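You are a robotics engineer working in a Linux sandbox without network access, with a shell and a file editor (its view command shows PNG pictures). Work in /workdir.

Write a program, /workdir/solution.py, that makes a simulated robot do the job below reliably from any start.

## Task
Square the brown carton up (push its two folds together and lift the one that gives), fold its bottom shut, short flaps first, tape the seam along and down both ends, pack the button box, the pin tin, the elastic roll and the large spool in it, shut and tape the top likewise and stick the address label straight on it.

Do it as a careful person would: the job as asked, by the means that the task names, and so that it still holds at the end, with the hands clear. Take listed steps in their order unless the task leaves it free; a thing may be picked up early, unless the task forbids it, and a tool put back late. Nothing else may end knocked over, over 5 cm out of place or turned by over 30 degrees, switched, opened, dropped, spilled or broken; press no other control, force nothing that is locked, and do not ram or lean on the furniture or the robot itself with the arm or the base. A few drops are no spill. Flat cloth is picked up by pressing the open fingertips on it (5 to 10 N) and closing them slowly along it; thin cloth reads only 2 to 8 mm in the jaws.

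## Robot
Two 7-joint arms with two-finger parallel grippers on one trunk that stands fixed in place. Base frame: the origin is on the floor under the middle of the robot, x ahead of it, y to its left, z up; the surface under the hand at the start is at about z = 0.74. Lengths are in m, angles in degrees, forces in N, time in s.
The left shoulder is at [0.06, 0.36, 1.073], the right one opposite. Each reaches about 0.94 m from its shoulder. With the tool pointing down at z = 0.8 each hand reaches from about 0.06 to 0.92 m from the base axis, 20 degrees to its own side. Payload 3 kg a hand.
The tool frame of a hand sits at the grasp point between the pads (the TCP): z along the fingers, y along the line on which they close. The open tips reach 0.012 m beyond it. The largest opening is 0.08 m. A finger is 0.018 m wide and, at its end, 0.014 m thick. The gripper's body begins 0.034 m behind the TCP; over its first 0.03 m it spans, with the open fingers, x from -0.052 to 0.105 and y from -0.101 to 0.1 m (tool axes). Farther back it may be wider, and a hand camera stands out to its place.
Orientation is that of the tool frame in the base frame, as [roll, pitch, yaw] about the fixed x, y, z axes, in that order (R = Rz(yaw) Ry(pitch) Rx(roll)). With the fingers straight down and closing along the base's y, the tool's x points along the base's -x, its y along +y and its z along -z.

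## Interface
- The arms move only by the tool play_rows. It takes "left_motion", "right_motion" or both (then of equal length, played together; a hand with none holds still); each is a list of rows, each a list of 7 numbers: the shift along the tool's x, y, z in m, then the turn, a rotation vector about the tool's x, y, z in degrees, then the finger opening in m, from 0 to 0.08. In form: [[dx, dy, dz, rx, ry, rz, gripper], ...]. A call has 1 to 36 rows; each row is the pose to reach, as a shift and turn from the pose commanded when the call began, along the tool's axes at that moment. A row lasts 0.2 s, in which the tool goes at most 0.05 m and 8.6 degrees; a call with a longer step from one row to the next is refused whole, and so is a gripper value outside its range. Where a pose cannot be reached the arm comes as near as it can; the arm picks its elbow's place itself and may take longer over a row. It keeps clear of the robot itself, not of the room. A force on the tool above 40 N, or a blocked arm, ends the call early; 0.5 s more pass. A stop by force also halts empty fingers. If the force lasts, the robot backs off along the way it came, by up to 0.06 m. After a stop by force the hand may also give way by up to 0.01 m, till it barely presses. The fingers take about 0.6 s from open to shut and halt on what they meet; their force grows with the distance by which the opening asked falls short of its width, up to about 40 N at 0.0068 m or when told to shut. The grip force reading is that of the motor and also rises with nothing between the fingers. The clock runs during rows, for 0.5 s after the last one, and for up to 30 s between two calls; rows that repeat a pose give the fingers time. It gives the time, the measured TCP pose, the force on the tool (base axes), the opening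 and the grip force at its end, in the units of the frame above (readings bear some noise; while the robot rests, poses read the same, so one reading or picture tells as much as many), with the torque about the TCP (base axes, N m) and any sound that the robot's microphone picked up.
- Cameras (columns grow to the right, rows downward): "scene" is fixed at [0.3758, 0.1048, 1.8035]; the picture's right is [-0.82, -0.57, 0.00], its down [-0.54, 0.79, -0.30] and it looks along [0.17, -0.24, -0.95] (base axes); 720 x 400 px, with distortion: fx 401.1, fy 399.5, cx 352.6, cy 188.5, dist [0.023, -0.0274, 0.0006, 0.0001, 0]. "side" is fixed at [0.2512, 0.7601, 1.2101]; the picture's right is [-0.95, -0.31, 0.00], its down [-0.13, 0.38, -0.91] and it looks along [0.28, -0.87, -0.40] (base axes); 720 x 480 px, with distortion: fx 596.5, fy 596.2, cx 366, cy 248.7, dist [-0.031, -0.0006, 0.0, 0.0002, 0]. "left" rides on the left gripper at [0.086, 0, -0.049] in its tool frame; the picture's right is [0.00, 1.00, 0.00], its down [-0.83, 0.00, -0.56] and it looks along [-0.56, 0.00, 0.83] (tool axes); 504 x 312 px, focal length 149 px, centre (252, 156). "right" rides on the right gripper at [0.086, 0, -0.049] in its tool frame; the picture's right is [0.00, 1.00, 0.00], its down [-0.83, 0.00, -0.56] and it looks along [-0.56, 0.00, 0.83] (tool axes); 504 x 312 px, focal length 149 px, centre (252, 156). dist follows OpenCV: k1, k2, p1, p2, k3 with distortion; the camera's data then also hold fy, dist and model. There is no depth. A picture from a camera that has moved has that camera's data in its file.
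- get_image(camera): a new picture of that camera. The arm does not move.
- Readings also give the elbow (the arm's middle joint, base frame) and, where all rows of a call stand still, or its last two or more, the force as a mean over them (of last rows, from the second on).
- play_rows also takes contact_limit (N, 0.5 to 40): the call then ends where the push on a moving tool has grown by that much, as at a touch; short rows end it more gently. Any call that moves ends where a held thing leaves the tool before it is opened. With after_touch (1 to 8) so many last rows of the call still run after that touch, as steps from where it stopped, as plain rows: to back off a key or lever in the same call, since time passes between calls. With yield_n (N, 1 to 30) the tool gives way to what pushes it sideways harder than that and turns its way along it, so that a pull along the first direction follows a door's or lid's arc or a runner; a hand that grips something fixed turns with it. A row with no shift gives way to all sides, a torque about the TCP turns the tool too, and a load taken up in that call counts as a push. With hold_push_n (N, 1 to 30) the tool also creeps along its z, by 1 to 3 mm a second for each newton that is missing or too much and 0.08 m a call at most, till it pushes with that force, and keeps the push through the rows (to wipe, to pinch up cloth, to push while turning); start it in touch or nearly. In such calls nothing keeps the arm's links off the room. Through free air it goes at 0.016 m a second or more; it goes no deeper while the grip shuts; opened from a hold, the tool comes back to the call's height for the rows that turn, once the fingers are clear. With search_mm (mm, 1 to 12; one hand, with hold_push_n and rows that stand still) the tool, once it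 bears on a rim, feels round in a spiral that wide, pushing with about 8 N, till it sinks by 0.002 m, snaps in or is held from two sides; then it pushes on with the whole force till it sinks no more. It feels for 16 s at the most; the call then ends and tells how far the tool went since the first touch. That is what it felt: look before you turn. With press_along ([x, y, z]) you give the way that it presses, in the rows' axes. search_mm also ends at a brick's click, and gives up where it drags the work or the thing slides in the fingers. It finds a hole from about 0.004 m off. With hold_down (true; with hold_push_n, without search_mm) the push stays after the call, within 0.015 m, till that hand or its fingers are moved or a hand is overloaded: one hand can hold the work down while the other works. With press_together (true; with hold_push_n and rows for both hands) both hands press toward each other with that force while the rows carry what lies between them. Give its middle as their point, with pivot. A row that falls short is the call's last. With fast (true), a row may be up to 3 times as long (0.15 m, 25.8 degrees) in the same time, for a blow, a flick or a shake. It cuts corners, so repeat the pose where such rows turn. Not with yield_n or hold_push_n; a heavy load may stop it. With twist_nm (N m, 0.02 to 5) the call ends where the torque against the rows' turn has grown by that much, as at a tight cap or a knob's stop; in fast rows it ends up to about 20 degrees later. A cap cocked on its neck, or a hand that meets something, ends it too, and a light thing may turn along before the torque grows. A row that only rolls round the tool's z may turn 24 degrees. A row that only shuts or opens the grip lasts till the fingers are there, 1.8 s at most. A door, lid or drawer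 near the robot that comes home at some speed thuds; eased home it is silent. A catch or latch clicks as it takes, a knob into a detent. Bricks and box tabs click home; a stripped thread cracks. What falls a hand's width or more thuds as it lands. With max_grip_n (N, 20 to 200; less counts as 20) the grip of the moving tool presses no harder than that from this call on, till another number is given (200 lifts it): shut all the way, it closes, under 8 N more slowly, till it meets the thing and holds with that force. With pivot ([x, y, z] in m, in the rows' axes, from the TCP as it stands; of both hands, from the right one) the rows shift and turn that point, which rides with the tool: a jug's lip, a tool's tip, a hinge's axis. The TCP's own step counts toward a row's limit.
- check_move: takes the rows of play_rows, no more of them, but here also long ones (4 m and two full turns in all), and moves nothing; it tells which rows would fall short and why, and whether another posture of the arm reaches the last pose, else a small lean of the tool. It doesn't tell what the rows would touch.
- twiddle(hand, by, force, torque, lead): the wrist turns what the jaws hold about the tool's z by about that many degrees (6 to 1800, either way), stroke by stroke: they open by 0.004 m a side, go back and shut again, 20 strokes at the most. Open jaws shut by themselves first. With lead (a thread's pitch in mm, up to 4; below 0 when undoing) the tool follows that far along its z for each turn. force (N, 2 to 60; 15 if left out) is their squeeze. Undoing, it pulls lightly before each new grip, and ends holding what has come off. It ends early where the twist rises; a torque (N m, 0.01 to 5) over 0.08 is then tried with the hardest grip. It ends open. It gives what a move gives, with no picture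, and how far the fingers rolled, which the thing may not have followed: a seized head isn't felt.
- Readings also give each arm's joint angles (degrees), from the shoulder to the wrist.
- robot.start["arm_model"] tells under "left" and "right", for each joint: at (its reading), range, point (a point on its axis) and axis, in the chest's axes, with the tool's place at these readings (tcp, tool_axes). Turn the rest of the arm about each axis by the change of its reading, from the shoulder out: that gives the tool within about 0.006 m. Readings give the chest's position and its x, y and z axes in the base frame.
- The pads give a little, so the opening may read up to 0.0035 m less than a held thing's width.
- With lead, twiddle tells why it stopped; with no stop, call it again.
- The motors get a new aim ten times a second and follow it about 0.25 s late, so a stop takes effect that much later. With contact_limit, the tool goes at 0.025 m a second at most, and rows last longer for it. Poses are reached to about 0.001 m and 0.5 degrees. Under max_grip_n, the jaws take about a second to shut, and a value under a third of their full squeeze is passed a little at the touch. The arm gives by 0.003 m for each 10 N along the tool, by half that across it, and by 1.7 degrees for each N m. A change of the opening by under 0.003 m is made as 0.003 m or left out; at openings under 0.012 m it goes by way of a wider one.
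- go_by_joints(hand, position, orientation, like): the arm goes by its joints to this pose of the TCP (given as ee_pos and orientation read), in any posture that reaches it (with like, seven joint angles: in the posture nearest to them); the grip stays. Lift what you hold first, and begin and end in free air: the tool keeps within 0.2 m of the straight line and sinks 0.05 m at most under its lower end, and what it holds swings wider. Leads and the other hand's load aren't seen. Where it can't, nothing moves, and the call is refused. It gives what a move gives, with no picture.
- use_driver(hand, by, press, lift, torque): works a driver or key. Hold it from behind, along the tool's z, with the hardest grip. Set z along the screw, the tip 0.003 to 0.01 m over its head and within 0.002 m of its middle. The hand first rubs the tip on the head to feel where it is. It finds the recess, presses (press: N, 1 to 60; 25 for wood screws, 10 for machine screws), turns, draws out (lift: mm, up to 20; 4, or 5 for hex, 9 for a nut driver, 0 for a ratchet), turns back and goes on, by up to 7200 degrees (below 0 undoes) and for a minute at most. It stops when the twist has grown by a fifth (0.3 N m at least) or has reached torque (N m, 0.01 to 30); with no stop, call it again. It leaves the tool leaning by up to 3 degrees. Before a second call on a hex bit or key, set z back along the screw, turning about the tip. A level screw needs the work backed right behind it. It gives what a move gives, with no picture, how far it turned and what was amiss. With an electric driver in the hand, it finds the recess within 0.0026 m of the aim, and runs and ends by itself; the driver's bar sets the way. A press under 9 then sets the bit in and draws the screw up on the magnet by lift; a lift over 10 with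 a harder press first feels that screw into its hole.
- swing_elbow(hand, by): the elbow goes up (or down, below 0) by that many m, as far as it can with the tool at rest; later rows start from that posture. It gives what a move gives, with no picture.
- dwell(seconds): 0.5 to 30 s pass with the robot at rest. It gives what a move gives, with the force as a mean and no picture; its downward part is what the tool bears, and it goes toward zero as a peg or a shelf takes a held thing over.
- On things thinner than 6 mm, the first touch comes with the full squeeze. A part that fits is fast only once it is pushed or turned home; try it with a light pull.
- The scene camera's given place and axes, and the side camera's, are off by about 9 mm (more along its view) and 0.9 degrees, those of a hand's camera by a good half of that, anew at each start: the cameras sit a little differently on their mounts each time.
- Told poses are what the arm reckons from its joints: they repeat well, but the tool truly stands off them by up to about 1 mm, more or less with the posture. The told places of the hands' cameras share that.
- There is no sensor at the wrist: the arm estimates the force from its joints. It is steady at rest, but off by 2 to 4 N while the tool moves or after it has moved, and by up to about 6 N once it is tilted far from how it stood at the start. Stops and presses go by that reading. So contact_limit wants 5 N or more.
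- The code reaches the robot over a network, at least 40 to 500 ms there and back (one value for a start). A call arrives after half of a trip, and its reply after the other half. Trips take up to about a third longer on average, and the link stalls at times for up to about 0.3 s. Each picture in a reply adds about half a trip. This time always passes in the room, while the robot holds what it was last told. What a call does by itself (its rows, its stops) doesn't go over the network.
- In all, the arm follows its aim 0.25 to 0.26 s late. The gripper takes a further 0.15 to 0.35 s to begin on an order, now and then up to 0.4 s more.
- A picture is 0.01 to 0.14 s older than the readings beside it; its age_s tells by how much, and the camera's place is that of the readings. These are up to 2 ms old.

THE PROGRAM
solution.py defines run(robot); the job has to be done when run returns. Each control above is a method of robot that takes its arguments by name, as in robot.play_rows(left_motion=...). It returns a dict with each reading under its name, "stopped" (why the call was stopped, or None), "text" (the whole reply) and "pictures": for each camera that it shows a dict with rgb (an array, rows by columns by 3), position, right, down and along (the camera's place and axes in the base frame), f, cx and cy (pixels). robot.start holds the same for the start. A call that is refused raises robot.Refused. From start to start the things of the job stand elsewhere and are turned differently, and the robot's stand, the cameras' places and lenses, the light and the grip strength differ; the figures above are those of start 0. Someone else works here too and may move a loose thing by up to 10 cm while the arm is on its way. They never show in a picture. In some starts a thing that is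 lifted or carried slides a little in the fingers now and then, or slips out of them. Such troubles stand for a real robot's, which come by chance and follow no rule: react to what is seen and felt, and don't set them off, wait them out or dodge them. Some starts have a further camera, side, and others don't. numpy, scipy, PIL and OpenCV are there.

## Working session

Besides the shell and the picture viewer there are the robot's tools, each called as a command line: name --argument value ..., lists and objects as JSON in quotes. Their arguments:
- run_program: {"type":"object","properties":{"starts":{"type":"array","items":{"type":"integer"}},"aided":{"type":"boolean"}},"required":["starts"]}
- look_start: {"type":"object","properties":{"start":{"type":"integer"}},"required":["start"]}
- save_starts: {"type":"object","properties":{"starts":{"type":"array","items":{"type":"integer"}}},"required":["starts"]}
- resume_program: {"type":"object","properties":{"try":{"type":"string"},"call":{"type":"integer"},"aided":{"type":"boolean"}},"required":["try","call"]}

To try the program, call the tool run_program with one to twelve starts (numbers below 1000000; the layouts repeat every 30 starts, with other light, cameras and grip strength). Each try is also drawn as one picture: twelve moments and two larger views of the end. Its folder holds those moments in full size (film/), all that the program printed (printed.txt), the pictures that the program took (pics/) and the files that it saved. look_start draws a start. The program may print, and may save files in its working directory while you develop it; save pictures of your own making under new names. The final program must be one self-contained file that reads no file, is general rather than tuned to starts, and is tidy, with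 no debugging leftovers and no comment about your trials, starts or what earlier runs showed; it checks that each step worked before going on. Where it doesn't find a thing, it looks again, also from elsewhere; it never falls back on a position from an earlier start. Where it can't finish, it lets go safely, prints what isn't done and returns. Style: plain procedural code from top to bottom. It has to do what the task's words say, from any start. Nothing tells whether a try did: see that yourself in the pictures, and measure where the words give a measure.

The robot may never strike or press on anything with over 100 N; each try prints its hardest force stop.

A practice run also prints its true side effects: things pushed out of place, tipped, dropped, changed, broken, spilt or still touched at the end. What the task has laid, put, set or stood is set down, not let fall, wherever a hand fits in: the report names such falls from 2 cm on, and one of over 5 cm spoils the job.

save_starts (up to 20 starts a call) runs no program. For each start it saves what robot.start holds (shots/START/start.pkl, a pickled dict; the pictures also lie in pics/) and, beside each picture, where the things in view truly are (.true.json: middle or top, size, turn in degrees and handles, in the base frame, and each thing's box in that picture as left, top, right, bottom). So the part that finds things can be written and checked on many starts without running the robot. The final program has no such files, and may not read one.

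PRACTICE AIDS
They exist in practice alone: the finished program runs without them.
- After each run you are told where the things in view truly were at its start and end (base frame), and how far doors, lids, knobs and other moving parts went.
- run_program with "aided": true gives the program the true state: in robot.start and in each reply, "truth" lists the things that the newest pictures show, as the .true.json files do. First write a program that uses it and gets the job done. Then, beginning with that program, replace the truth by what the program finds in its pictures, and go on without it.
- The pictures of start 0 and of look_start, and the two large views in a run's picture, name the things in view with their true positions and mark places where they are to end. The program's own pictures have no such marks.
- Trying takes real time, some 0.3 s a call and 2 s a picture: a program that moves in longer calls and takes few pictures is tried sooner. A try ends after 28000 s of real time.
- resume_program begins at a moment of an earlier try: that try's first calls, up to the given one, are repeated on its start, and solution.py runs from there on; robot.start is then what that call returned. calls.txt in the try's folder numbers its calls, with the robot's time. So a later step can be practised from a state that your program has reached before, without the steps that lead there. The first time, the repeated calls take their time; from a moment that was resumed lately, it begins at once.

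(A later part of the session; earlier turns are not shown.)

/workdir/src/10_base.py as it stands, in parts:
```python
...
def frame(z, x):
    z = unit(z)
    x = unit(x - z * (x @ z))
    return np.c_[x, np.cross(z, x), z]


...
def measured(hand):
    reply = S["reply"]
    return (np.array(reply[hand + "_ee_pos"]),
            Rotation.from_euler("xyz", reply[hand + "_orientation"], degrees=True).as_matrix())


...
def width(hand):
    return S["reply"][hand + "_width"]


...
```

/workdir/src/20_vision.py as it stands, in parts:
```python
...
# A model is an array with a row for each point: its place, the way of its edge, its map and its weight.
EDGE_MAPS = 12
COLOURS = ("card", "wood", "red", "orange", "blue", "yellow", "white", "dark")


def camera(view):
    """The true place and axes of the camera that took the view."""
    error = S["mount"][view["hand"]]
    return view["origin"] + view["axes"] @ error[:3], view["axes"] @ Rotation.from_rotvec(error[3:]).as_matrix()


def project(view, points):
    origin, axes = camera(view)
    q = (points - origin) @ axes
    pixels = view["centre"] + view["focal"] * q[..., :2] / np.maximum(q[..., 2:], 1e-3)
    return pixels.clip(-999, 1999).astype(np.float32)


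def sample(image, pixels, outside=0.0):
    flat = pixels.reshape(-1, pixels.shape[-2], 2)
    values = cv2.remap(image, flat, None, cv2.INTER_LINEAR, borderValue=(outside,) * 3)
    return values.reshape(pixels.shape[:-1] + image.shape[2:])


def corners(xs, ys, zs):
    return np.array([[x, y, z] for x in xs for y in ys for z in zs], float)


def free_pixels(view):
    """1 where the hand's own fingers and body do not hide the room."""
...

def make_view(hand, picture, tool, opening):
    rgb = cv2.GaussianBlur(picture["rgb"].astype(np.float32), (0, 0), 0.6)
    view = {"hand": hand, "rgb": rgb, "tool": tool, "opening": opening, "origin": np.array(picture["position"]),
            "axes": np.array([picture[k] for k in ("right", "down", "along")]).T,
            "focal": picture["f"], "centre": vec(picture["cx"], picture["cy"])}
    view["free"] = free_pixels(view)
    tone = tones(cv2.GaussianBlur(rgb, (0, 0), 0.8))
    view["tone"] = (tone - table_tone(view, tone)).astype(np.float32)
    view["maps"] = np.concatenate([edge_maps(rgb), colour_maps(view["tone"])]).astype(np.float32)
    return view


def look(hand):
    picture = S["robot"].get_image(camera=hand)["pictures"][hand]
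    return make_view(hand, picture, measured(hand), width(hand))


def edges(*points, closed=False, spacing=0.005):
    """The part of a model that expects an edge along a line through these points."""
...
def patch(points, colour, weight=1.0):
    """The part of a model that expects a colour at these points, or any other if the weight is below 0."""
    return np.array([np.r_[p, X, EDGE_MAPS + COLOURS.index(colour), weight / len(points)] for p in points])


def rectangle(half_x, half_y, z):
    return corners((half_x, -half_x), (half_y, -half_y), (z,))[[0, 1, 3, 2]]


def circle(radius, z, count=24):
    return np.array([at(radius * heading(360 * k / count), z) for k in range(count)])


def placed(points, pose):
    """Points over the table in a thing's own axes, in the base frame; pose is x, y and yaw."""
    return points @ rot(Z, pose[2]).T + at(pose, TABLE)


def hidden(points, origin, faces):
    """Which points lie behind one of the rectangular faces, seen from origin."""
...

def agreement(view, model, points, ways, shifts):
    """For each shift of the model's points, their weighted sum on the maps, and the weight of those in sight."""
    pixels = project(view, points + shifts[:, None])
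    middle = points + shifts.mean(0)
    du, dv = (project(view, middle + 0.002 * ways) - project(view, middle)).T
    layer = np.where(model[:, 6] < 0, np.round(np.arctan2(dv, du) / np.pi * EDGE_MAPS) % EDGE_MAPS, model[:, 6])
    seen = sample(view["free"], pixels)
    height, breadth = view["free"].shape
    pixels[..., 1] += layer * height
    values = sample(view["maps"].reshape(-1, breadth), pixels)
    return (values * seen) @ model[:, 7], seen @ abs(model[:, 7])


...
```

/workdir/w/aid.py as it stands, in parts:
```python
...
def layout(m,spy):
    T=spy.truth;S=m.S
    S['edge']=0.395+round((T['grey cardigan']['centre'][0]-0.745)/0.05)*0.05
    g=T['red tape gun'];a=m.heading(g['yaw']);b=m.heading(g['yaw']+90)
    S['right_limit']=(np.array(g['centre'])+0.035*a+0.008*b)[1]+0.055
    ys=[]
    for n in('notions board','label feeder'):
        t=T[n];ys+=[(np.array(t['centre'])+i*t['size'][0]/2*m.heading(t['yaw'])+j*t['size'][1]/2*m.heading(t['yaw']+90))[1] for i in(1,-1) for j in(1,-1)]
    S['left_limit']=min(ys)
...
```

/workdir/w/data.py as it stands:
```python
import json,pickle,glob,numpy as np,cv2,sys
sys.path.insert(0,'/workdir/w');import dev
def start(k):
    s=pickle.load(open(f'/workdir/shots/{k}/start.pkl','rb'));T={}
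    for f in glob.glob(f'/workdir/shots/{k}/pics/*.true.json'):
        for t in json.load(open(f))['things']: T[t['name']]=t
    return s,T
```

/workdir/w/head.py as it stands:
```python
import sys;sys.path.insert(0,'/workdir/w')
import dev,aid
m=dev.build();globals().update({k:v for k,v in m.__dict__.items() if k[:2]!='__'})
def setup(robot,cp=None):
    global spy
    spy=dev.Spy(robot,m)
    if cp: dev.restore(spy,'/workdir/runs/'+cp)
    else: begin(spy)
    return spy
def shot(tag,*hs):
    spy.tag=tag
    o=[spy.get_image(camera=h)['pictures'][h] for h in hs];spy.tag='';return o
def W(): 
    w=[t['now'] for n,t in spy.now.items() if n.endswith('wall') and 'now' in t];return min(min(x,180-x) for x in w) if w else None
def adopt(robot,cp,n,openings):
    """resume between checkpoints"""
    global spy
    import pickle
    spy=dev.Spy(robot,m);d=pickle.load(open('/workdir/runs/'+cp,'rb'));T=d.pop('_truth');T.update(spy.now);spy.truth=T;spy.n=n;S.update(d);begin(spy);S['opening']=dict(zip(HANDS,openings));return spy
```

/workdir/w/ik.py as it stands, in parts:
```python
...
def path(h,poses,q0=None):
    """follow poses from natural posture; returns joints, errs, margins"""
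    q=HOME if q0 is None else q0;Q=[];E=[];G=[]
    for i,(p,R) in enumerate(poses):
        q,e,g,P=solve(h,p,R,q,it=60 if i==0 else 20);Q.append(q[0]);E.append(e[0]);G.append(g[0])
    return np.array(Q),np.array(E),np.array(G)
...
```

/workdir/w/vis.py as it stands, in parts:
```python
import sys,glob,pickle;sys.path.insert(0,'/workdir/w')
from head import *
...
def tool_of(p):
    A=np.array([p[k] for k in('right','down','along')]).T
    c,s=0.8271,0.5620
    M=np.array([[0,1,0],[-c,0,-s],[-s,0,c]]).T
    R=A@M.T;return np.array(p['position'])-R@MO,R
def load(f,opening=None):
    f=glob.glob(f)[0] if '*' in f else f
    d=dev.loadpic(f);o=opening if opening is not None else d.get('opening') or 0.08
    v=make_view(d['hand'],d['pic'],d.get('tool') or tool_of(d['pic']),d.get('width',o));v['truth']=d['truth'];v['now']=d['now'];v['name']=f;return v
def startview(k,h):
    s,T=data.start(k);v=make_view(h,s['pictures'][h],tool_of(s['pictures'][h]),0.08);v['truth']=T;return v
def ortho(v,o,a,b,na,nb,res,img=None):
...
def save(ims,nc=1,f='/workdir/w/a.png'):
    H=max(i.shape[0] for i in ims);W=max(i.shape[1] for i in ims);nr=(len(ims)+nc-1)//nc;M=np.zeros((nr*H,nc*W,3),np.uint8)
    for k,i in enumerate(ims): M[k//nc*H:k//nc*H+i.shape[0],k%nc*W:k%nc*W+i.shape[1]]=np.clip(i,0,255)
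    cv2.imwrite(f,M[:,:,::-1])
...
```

```bash
cd /workdir; python3 - <<'E'
s=open('src/20_vision.py').read()
s=s[:s.index('def agreement')]
s=s.replace('''EDGE_MAPS = 12
''','''EDGE_MAPS = 12
MOUNT, MOUNT_AXES = vec(0.086, 0, -0.049), frame(vec(-0.562, 0, 0.827), Y)
''')
s=s.replace('''def make_view(hand, picture, tool, opening):
    rgb = cv2.GaussianBlur(picture["rgb"].astype(np.float32), (0, 0), 0.6)
    view = {"hand": hand, "rgb": rgb, "tool": tool, "opening": opening, "origin": np.array(picture["position"]),
            "axes": np.array([picture[k] for k in ("right", "down", "along")]).T,
            "focal": picture["f"], "centre": vec(picture["cx"], picture["cy"])}
''','''def make_view(hand, picture, opening):
    rgb = cv2.GaussianBlur(picture["rgb"].astype(np.float32), (0, 0), 0.6)
    origin, axes = np.array(picture["position"]), np.array([picture[k] for k in ("right", "down", "along")]).T
    view = {"hand": hand, "rgb": rgb, "opening": opening, "origin": origin, "axes": axes,
            "tool": (origin - axes @ MOUNT_AXES.T @ MOUNT, axes @ MOUNT_AXES.T),
            "focal": picture["f"], "centre": vec(picture["cx"], picture["cy"])}
''').replace("make_view(hand, picture, measured(hand), width(hand))","make_view(hand, picture, width(hand))")
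s+='''def in_sight(view, model, pose, faces):
    """The model's rows that its own faces do not hide, with places and ways in the base frame."""
    rows = np.c_[placed(model[:, :3], pose), model[:, 3:6] @ rot(Z, pose[2]).T, model[:, 6:]]
    keep = ~hidden(rows[:, :3], camera(view)[0], [placed(face, pose) for face in faces])
    return rows[keep], keep


def on_maps(view, rows, pixels):
    """What the rows' maps show at these pixels, and how far each pixel is in sight."""
    du, dv = (project(view, rows[:, :3] + 0.002 * rows[:, 3:6]) - project(view, rows[:, :3])).T
    layer = np.where(rows[:, 6] < 0, np.round(np.arctan2(dv, du) / np.pi * EDGE_MAPS) % EDGE_MAPS, rows[:, 6])
    height, breadth = view["free"].shape
    seen = sample(view["free"], pixels)
    stacked = pixels + np.c_[0 * layer, layer * height].astype(np.float32)
    return sample(view["maps"].reshape(-1, breadth), stacked) * seen, seen


def scores(views, thing, pose, shifts=np.zeros((1, 3))):
    """How well a thing, a model with its faces, fits the views at each of the shifts from a pose."""
    total, weight = 0, 0.1 * abs(thing[0][:, 7]).sum()
    for view in views:
        rows, _ = in_sight(view, thing[0], pose, thing[1])
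        if len(rows):
            values, seen = on_maps(view, rows, project(view, rows[:, :3] + shifts[:, None]))
            total, weight = total + values @ rows[:, 7], weight + seen @ abs(rows[:, 7])
    return total / weight + np.zeros(len(shifts))


def search(views, thing, pose, spans, step, turn):
    """The pose that fits best within spans (in x, y and yaw) of the given one, and its score."""
    xs, ys, turns = (size * np.arange(-round(span / size), round(span / size) + 1)
                     for span, size in zip(spans, (step, step, turn)))
    shifts = corners(xs, ys, (0,))
    table = np.array([scores(views, thing, pose + t * Z, shifts) for t in turns])
    i, j = np.unravel_index(table.argmax(), table.shape)
    return pose + shifts[j] + turns[i] * Z, table[i, j]


def nearest_edges(view, rows, span):
    """For each row the pixel of the best edge within span pixels of it, that edge's normal and its strength."""
    pixels = project(view, rows[:, :3])
    du, dv = (project(view, rows[:, :3] + 0.002 * rows[:, 3:6]) - pixels).T
    normals = np.c_[-dv, du] / (np.hypot(du, dv)[:, None] + 1e-6)
    offsets = np.arange(-span - 1.5, span + 1.6, 0.25, dtype=np.float32)[:, None]
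    values, seen = on_maps(view, rows, pixels + offsets[..., None] * normals)
    best = (values * np.exp(-0.3 * (offsets / span) ** 2) * (abs(offsets) <= span)).argmax(0)
    peak = values[best, np.arange(len(rows))]
    share = np.maximum(values - 0.8 * peak, 0) * (abs(offsets - offsets[best, 0]) <= 1.5) + 1e-9
    offset = (share * offsets).sum(0) / share.sum(0)
    return pixels + offset[:, None] * normals, normals, np.clip(3 * peak - 0.6, 0, 1) * (seen.min(0) > 0.99)


def refine(views, things, poses, pad_views=()):
    """Fits the things' poses to the edges by least squares, and the mounts of the cameras that took pad_views."""
    hands = [view["hand"] for view in pad_views]
    units = np.r_[[0.005, 0.005, 0.005, 0.005, 0.005, 0.005] * len(hands), [0.02, 0.02, 20] * len(things)]
    values = np.r_[[v for hand in hands for v in S["mount"][hand]], np.ravel(poses)] / units
    prior = np.r_[np.zeros(6 * len(hands)), values[6 * len(hands):]]

    def apply(values):
        S["mount"].update(zip(hands, (values * units)[:6 * len(hands)].reshape(-1, 6)))
        return (values * units)[6 * len(hands):].reshape(-1, 3)

    def residuals(values):
        now = apply(values)
        return np.concatenate([values - prior] + [
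            ((project(view, points if i is None else placed(points, now[i])) - pixels) * normals).sum(1) * strength
            for view, i, points, pixels, normals, strength in pairs])

    for span in (3, 2, 1.5):
        pairs = []
        for view in pad_views:
            rows = pad_rows(view)
            rows = rows[rows[:, 6] < 0]
            pairs.append((view, None, rows[:, :3], *nearest_edges(unmasked(view), rows, span)))
        for i, ((model, faces), pose) in enumerate(zip(things, apply(values))):
            model = model[model[:, 6] < 0]
            for view in views:
                rows, keep = in_sight(view, model, pose, faces)
                if len(rows):
                    pairs.append((view, i, model[keep, :3], *nearest_edges(view, rows, span)))
        values = least_squares(residuals, values, loss="soft_l1", f_scale=0.4, diff_step=None, max_nfev=12,
                               jac=lambda v: np.array([(residuals(v + d) - residuals(v - d)) / 0.04
                                                       for d in 0.02 * np.eye(len(v))]).T).x
    return apply(values)


def fit(views, thing, pose, span=0.012, turn=6):
    """Moves a thing to where it fits best near the given pose. Returns that pose and its score."""
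    pose, _ = search(views, thing, pose, (span, span, turn), 0.003, np.degrees(0.003 / abs(thing[0][:, :2]).max()))
    pose = refine(views, [thing], [pose])[0]
    return pose, scores(views, thing, pose)[0]


def pad_rows(view):
    """The model of the dark finger pads, in the base frame."""
    parts = []
    for side in (1, -1):
        inner, outer, finger = side * (view["opening"] / 2 + vec(0.0015, 0.0087, 0.0137))
        parts += [edges((0.0088, inner, 0.0076), (0.0088, outer, 0.0076), (0.0088, outer, -0.0065),
                        (-0.0088, outer, -0.0065), (-0.0088, inner, -0.0065), spacing=0.002),
                  edges((0.0088, finger, 0.0076), (0.0088, finger, -0.0025), spacing=0.002),
                  patch(corners((0.007,), np.linspace(inner, outer, 5)[1:-1], (0.005, 0, -0.005)), "dark", 5)]
    model, (p, R) = np.vstack(parts), view["tool"]
    return np.c_[p + model[:, :3] @ R.T, model[:, 3:6] @ R.T, model[:, 6:]]


def unmasked(view):
    return dict(view, free=np.ones_like(view["free"]))


def find_pads(views):
    """Finds roughly how a hand's camera truly sits, from where its pictures show the finger pads."""
    shifts = corners(*[np.arange(-0.018, 0.0181, 0.0012)] * 3)
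    total = 0
    for view in views:
        rows = pad_rows(view)
        pixels = project(view, rows[:, :3] - (shifts @ view["axes"].T)[:, None])
        total += on_maps(unmasked(view), rows, pixels)[0] @ rows[:, 7]
    S["mount"][views[0]["hand"]][:3] += shifts[total.argmax()]
    for view in views:
        view["free"] = free_pixels(view)
'''
open('src/20_vision.py','w').write(s)
s=open('w/vis.py').read()
s=s.replace("d.get('tool') or tool_of(d['pic']),d.get('width',o)","d.get('width') or o").replace("tool_of(s['pictures'][h]),0.08","0.08")
s+='''
def draw(v,thing,pose,z=3,crop=True,pad=18,gamma=0.8):
    rows,_=in_sight(v,thing[0],pose,thing[1]);uv=project(v,rows[:,:3]);u0,v0,u1,v1=0,0,504,312
    if crop: u0,v0=np.clip(uv.min(0)-pad,0,(480,290)).astype(int);u1,v1=np.clip(uv.max(0)+pad,20,(504,312)).astype(int)
    im=cv2.resize(v['rgb'][v0:v1,u0:u1],None,fx=z,fy=z,interpolation=cv2.INTER_CUBIC);im=(255*(im.clip(0,255)/255)**gamma).astype(np.uint8).copy()
    for (a,b),r in zip((uv-(u0,v0)+0.5)*z,rows): cv2.circle(im,(int(a),int(b)),1,(0,255,0) if r[6]<0 else (0,255,255) if r[7]>0 else (255,0,255),-1 if z>2 else 0)
    return im
def tp(t): return vec(*t['centre'][:2],t.get('yaw',0))
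'''
open('w/vis.py','w').write(s)
E
cat > /tmp/t.py <<'E'
import sys;sys.path.insert(0,'/workdir/w')
from vis import *
MT=pickle.load(open('w/mounts.pkl','rb'));ims=[]
hub=vec(0.035,0.008,0)
G=(np.vstack([edges(*(circle(0.037,0.058)+hub),closed=True),edges(*(circle(0.055,0.054)+hub),closed=True),edges(*(rectangle(0.066,0.0115,0.045)+(-0.087,-0.0172,0)),closed=True),edges(*(circle(0.011,0.055,8)+(0.143,-0.051,0)),closed=True)]),())
for run,f in(('079_start17','*r_near'),('079_start17','*r_turned'),('079_start28','*r_near'),('079_start28','*r_turned')):
    v=load(f'runs/{run}/{f}.png');S['mount']['right']=MT[run,'right'];ims.append(draw(v,G,tp(v['truth']['red tape gun']),z=2.6))
for run,f in(('079_start17','*l_near'),('079_start10','*l_box'),('079_start28','*l_ool'),('079_start28','*l_label')):
    v=load(f'runs/{run}/{f}.png');S['mount']['left']=MT[run,'left'];ims.append(cv2.resize(v['rgb'][20:220,140:364],None,fx=1.85,fy=1.85))
save(ims,4)
E
python3 /tmp/t.py
```

```text
(no output)
```

View /workdir/w/a.png

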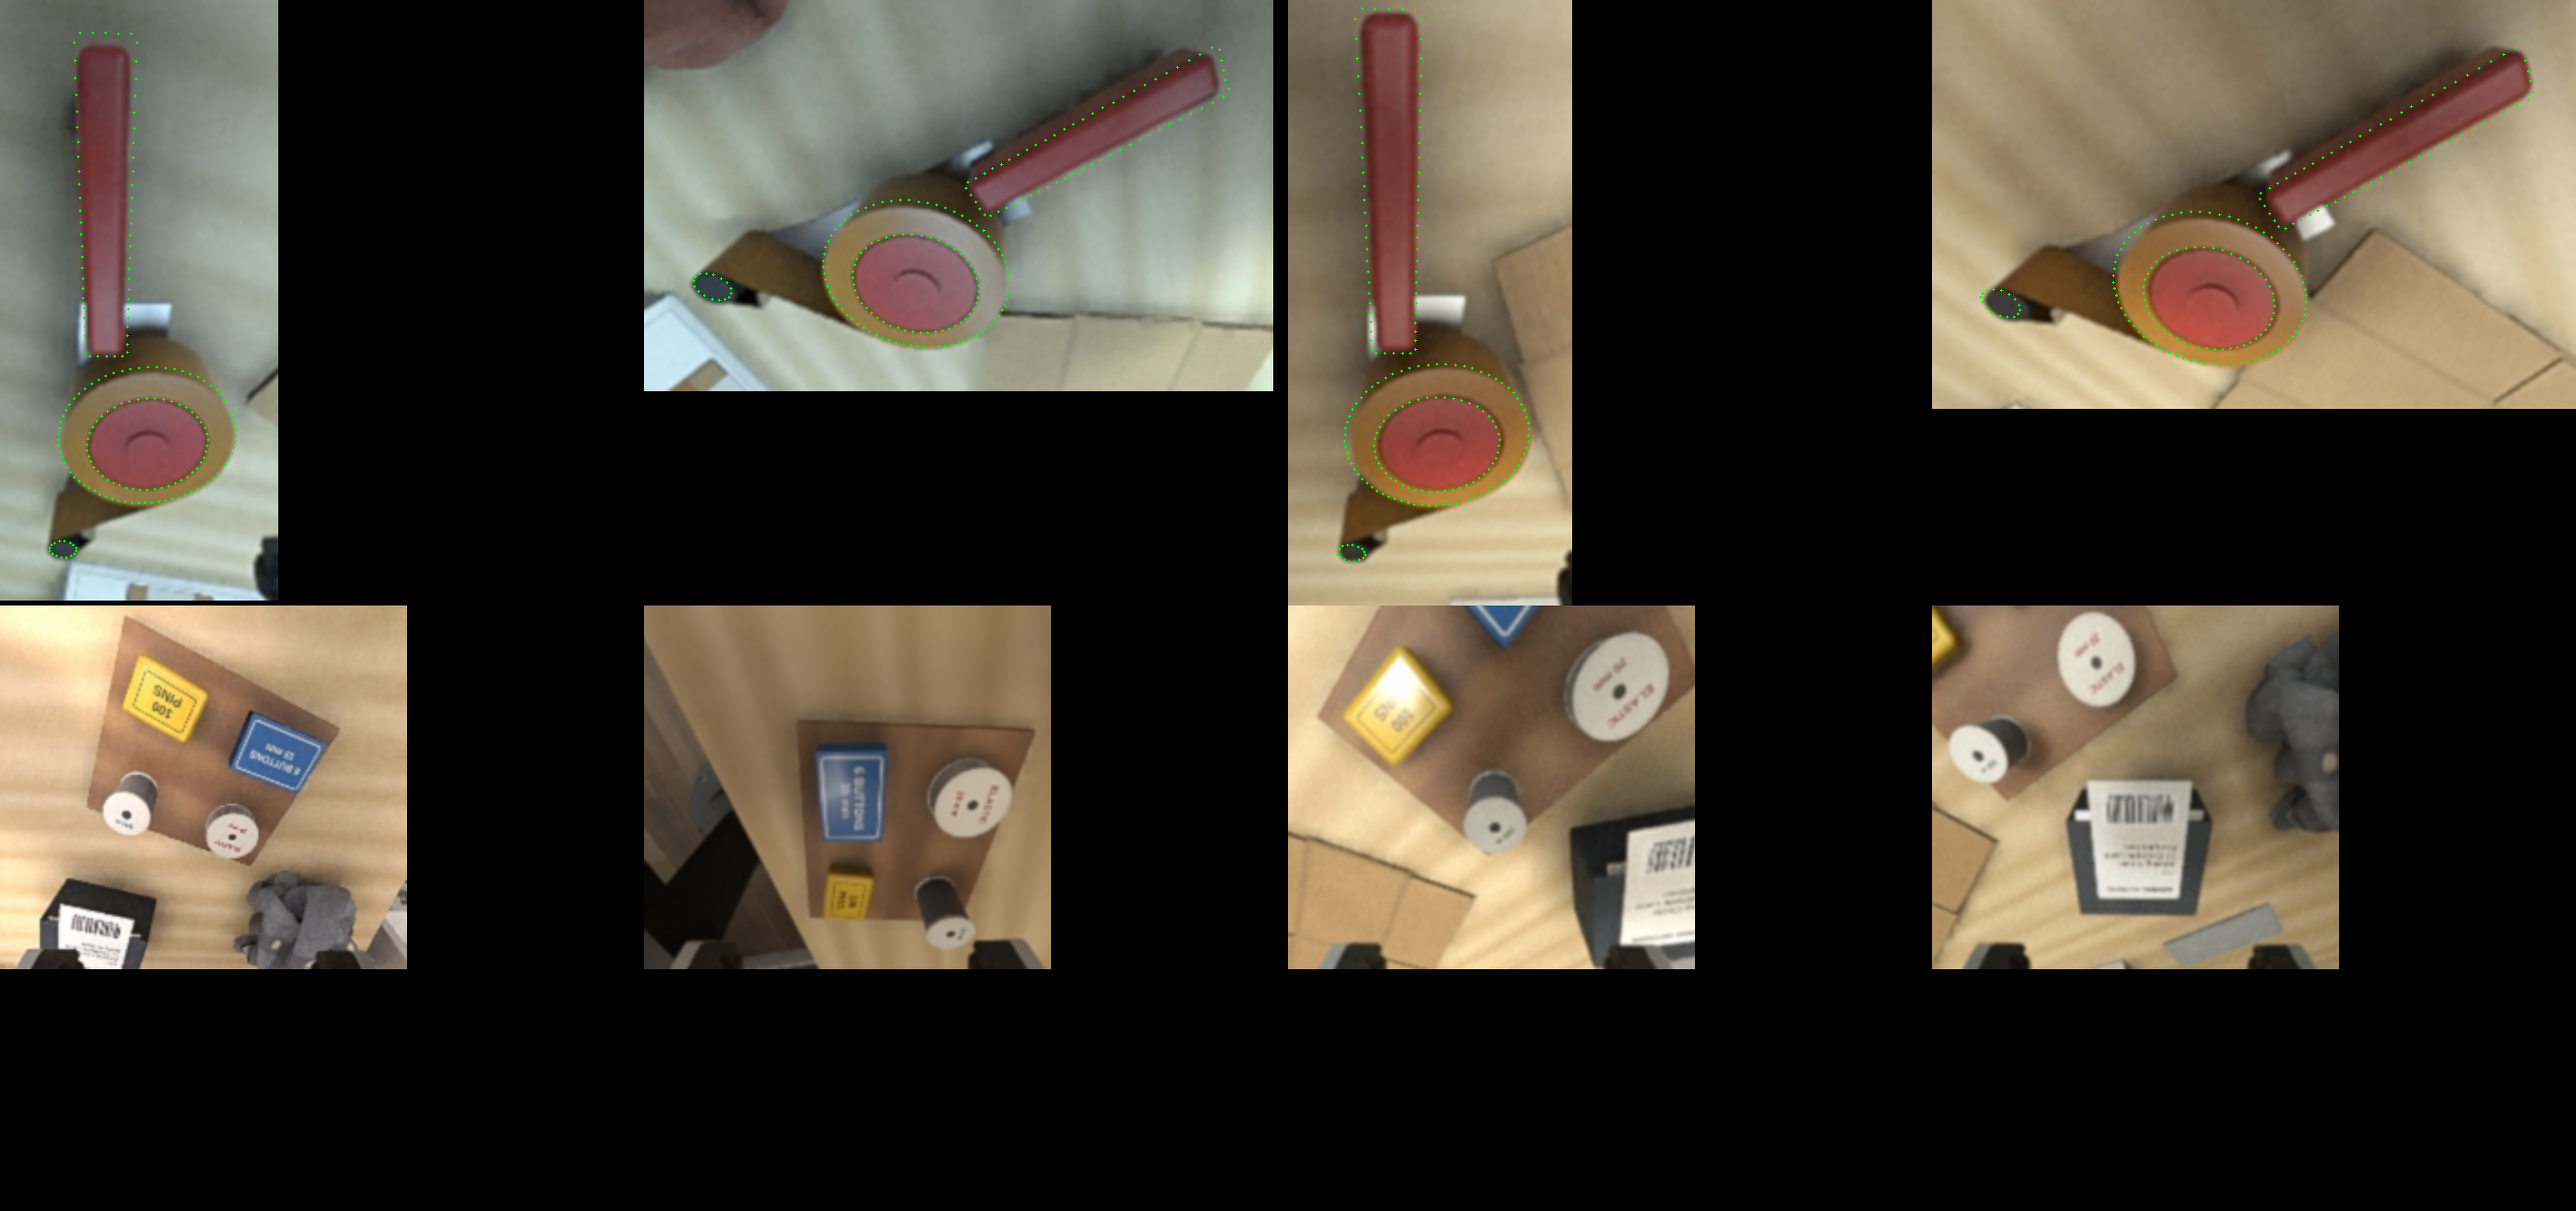

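```bash
cd /workdir; ls; wc -l src/*.py w/*.py; cat solution.py
```

```text
pics
runs
shots
solution.py
src
start0
w
  223 src/10_base.py
  269 src/20_vision.py
  209 src/50_carton.py
   84 src/60_tape.py
   68 src/70_pack.py
   53 src/80_label.py
   28 w/aid.py
    7 w/data.py
   54 w/dev.py
   19 w/head.py
   45 w/ik.py
   14 w/layouts.py
  165 w/lib.py
   18 w/mont.py
   34 w/vis.py
 1290 total
import sys;sys.path.insert(0,'/workdir/w')
from head import *
def run(robot):
    spy=setup(robot);S['mount']={h:np.zeros(6) for h in HANDS}
    move(left=(vec(0.42,0.15,1.1),down(0)),right=(vec(0.42,-0.35,1.1),down(0)));shot('wide',*HANDS)
    R=rot(Y,35)@down(0)
    move(left=(vec(0.6,0.1,1.02),R),right=(vec(0.6,-0.3,1.02),R));shot('back',*HANDS)
    T=spy.truth;aid.gun(m,spy);b=np.array(T['notions board']['centre'])
    move(left=(at(b,0.97),down(0)),right=gun_rest_pose(0.16));shot('near',*HANDS)
    move(left=(at(b,0.97),down(-70)),right=(gun_rest_pose(0.16)[0],down(S['gun'][1]+60)));shot('turned',*HANDS)
    for n in('button box','large spool'):
        t=T[n];go('left',at(t['centre'],0.91),down(wrap(t['yaw']+45,180)-45 if n[0]=='b' else -45));shot(n[-3:],'left')
    L=T['address label'];go('left',at(L['centre'],0.96)-0.04*heading(L['yaw']+90),down(L['yaw']+90));shot('label','left')
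```

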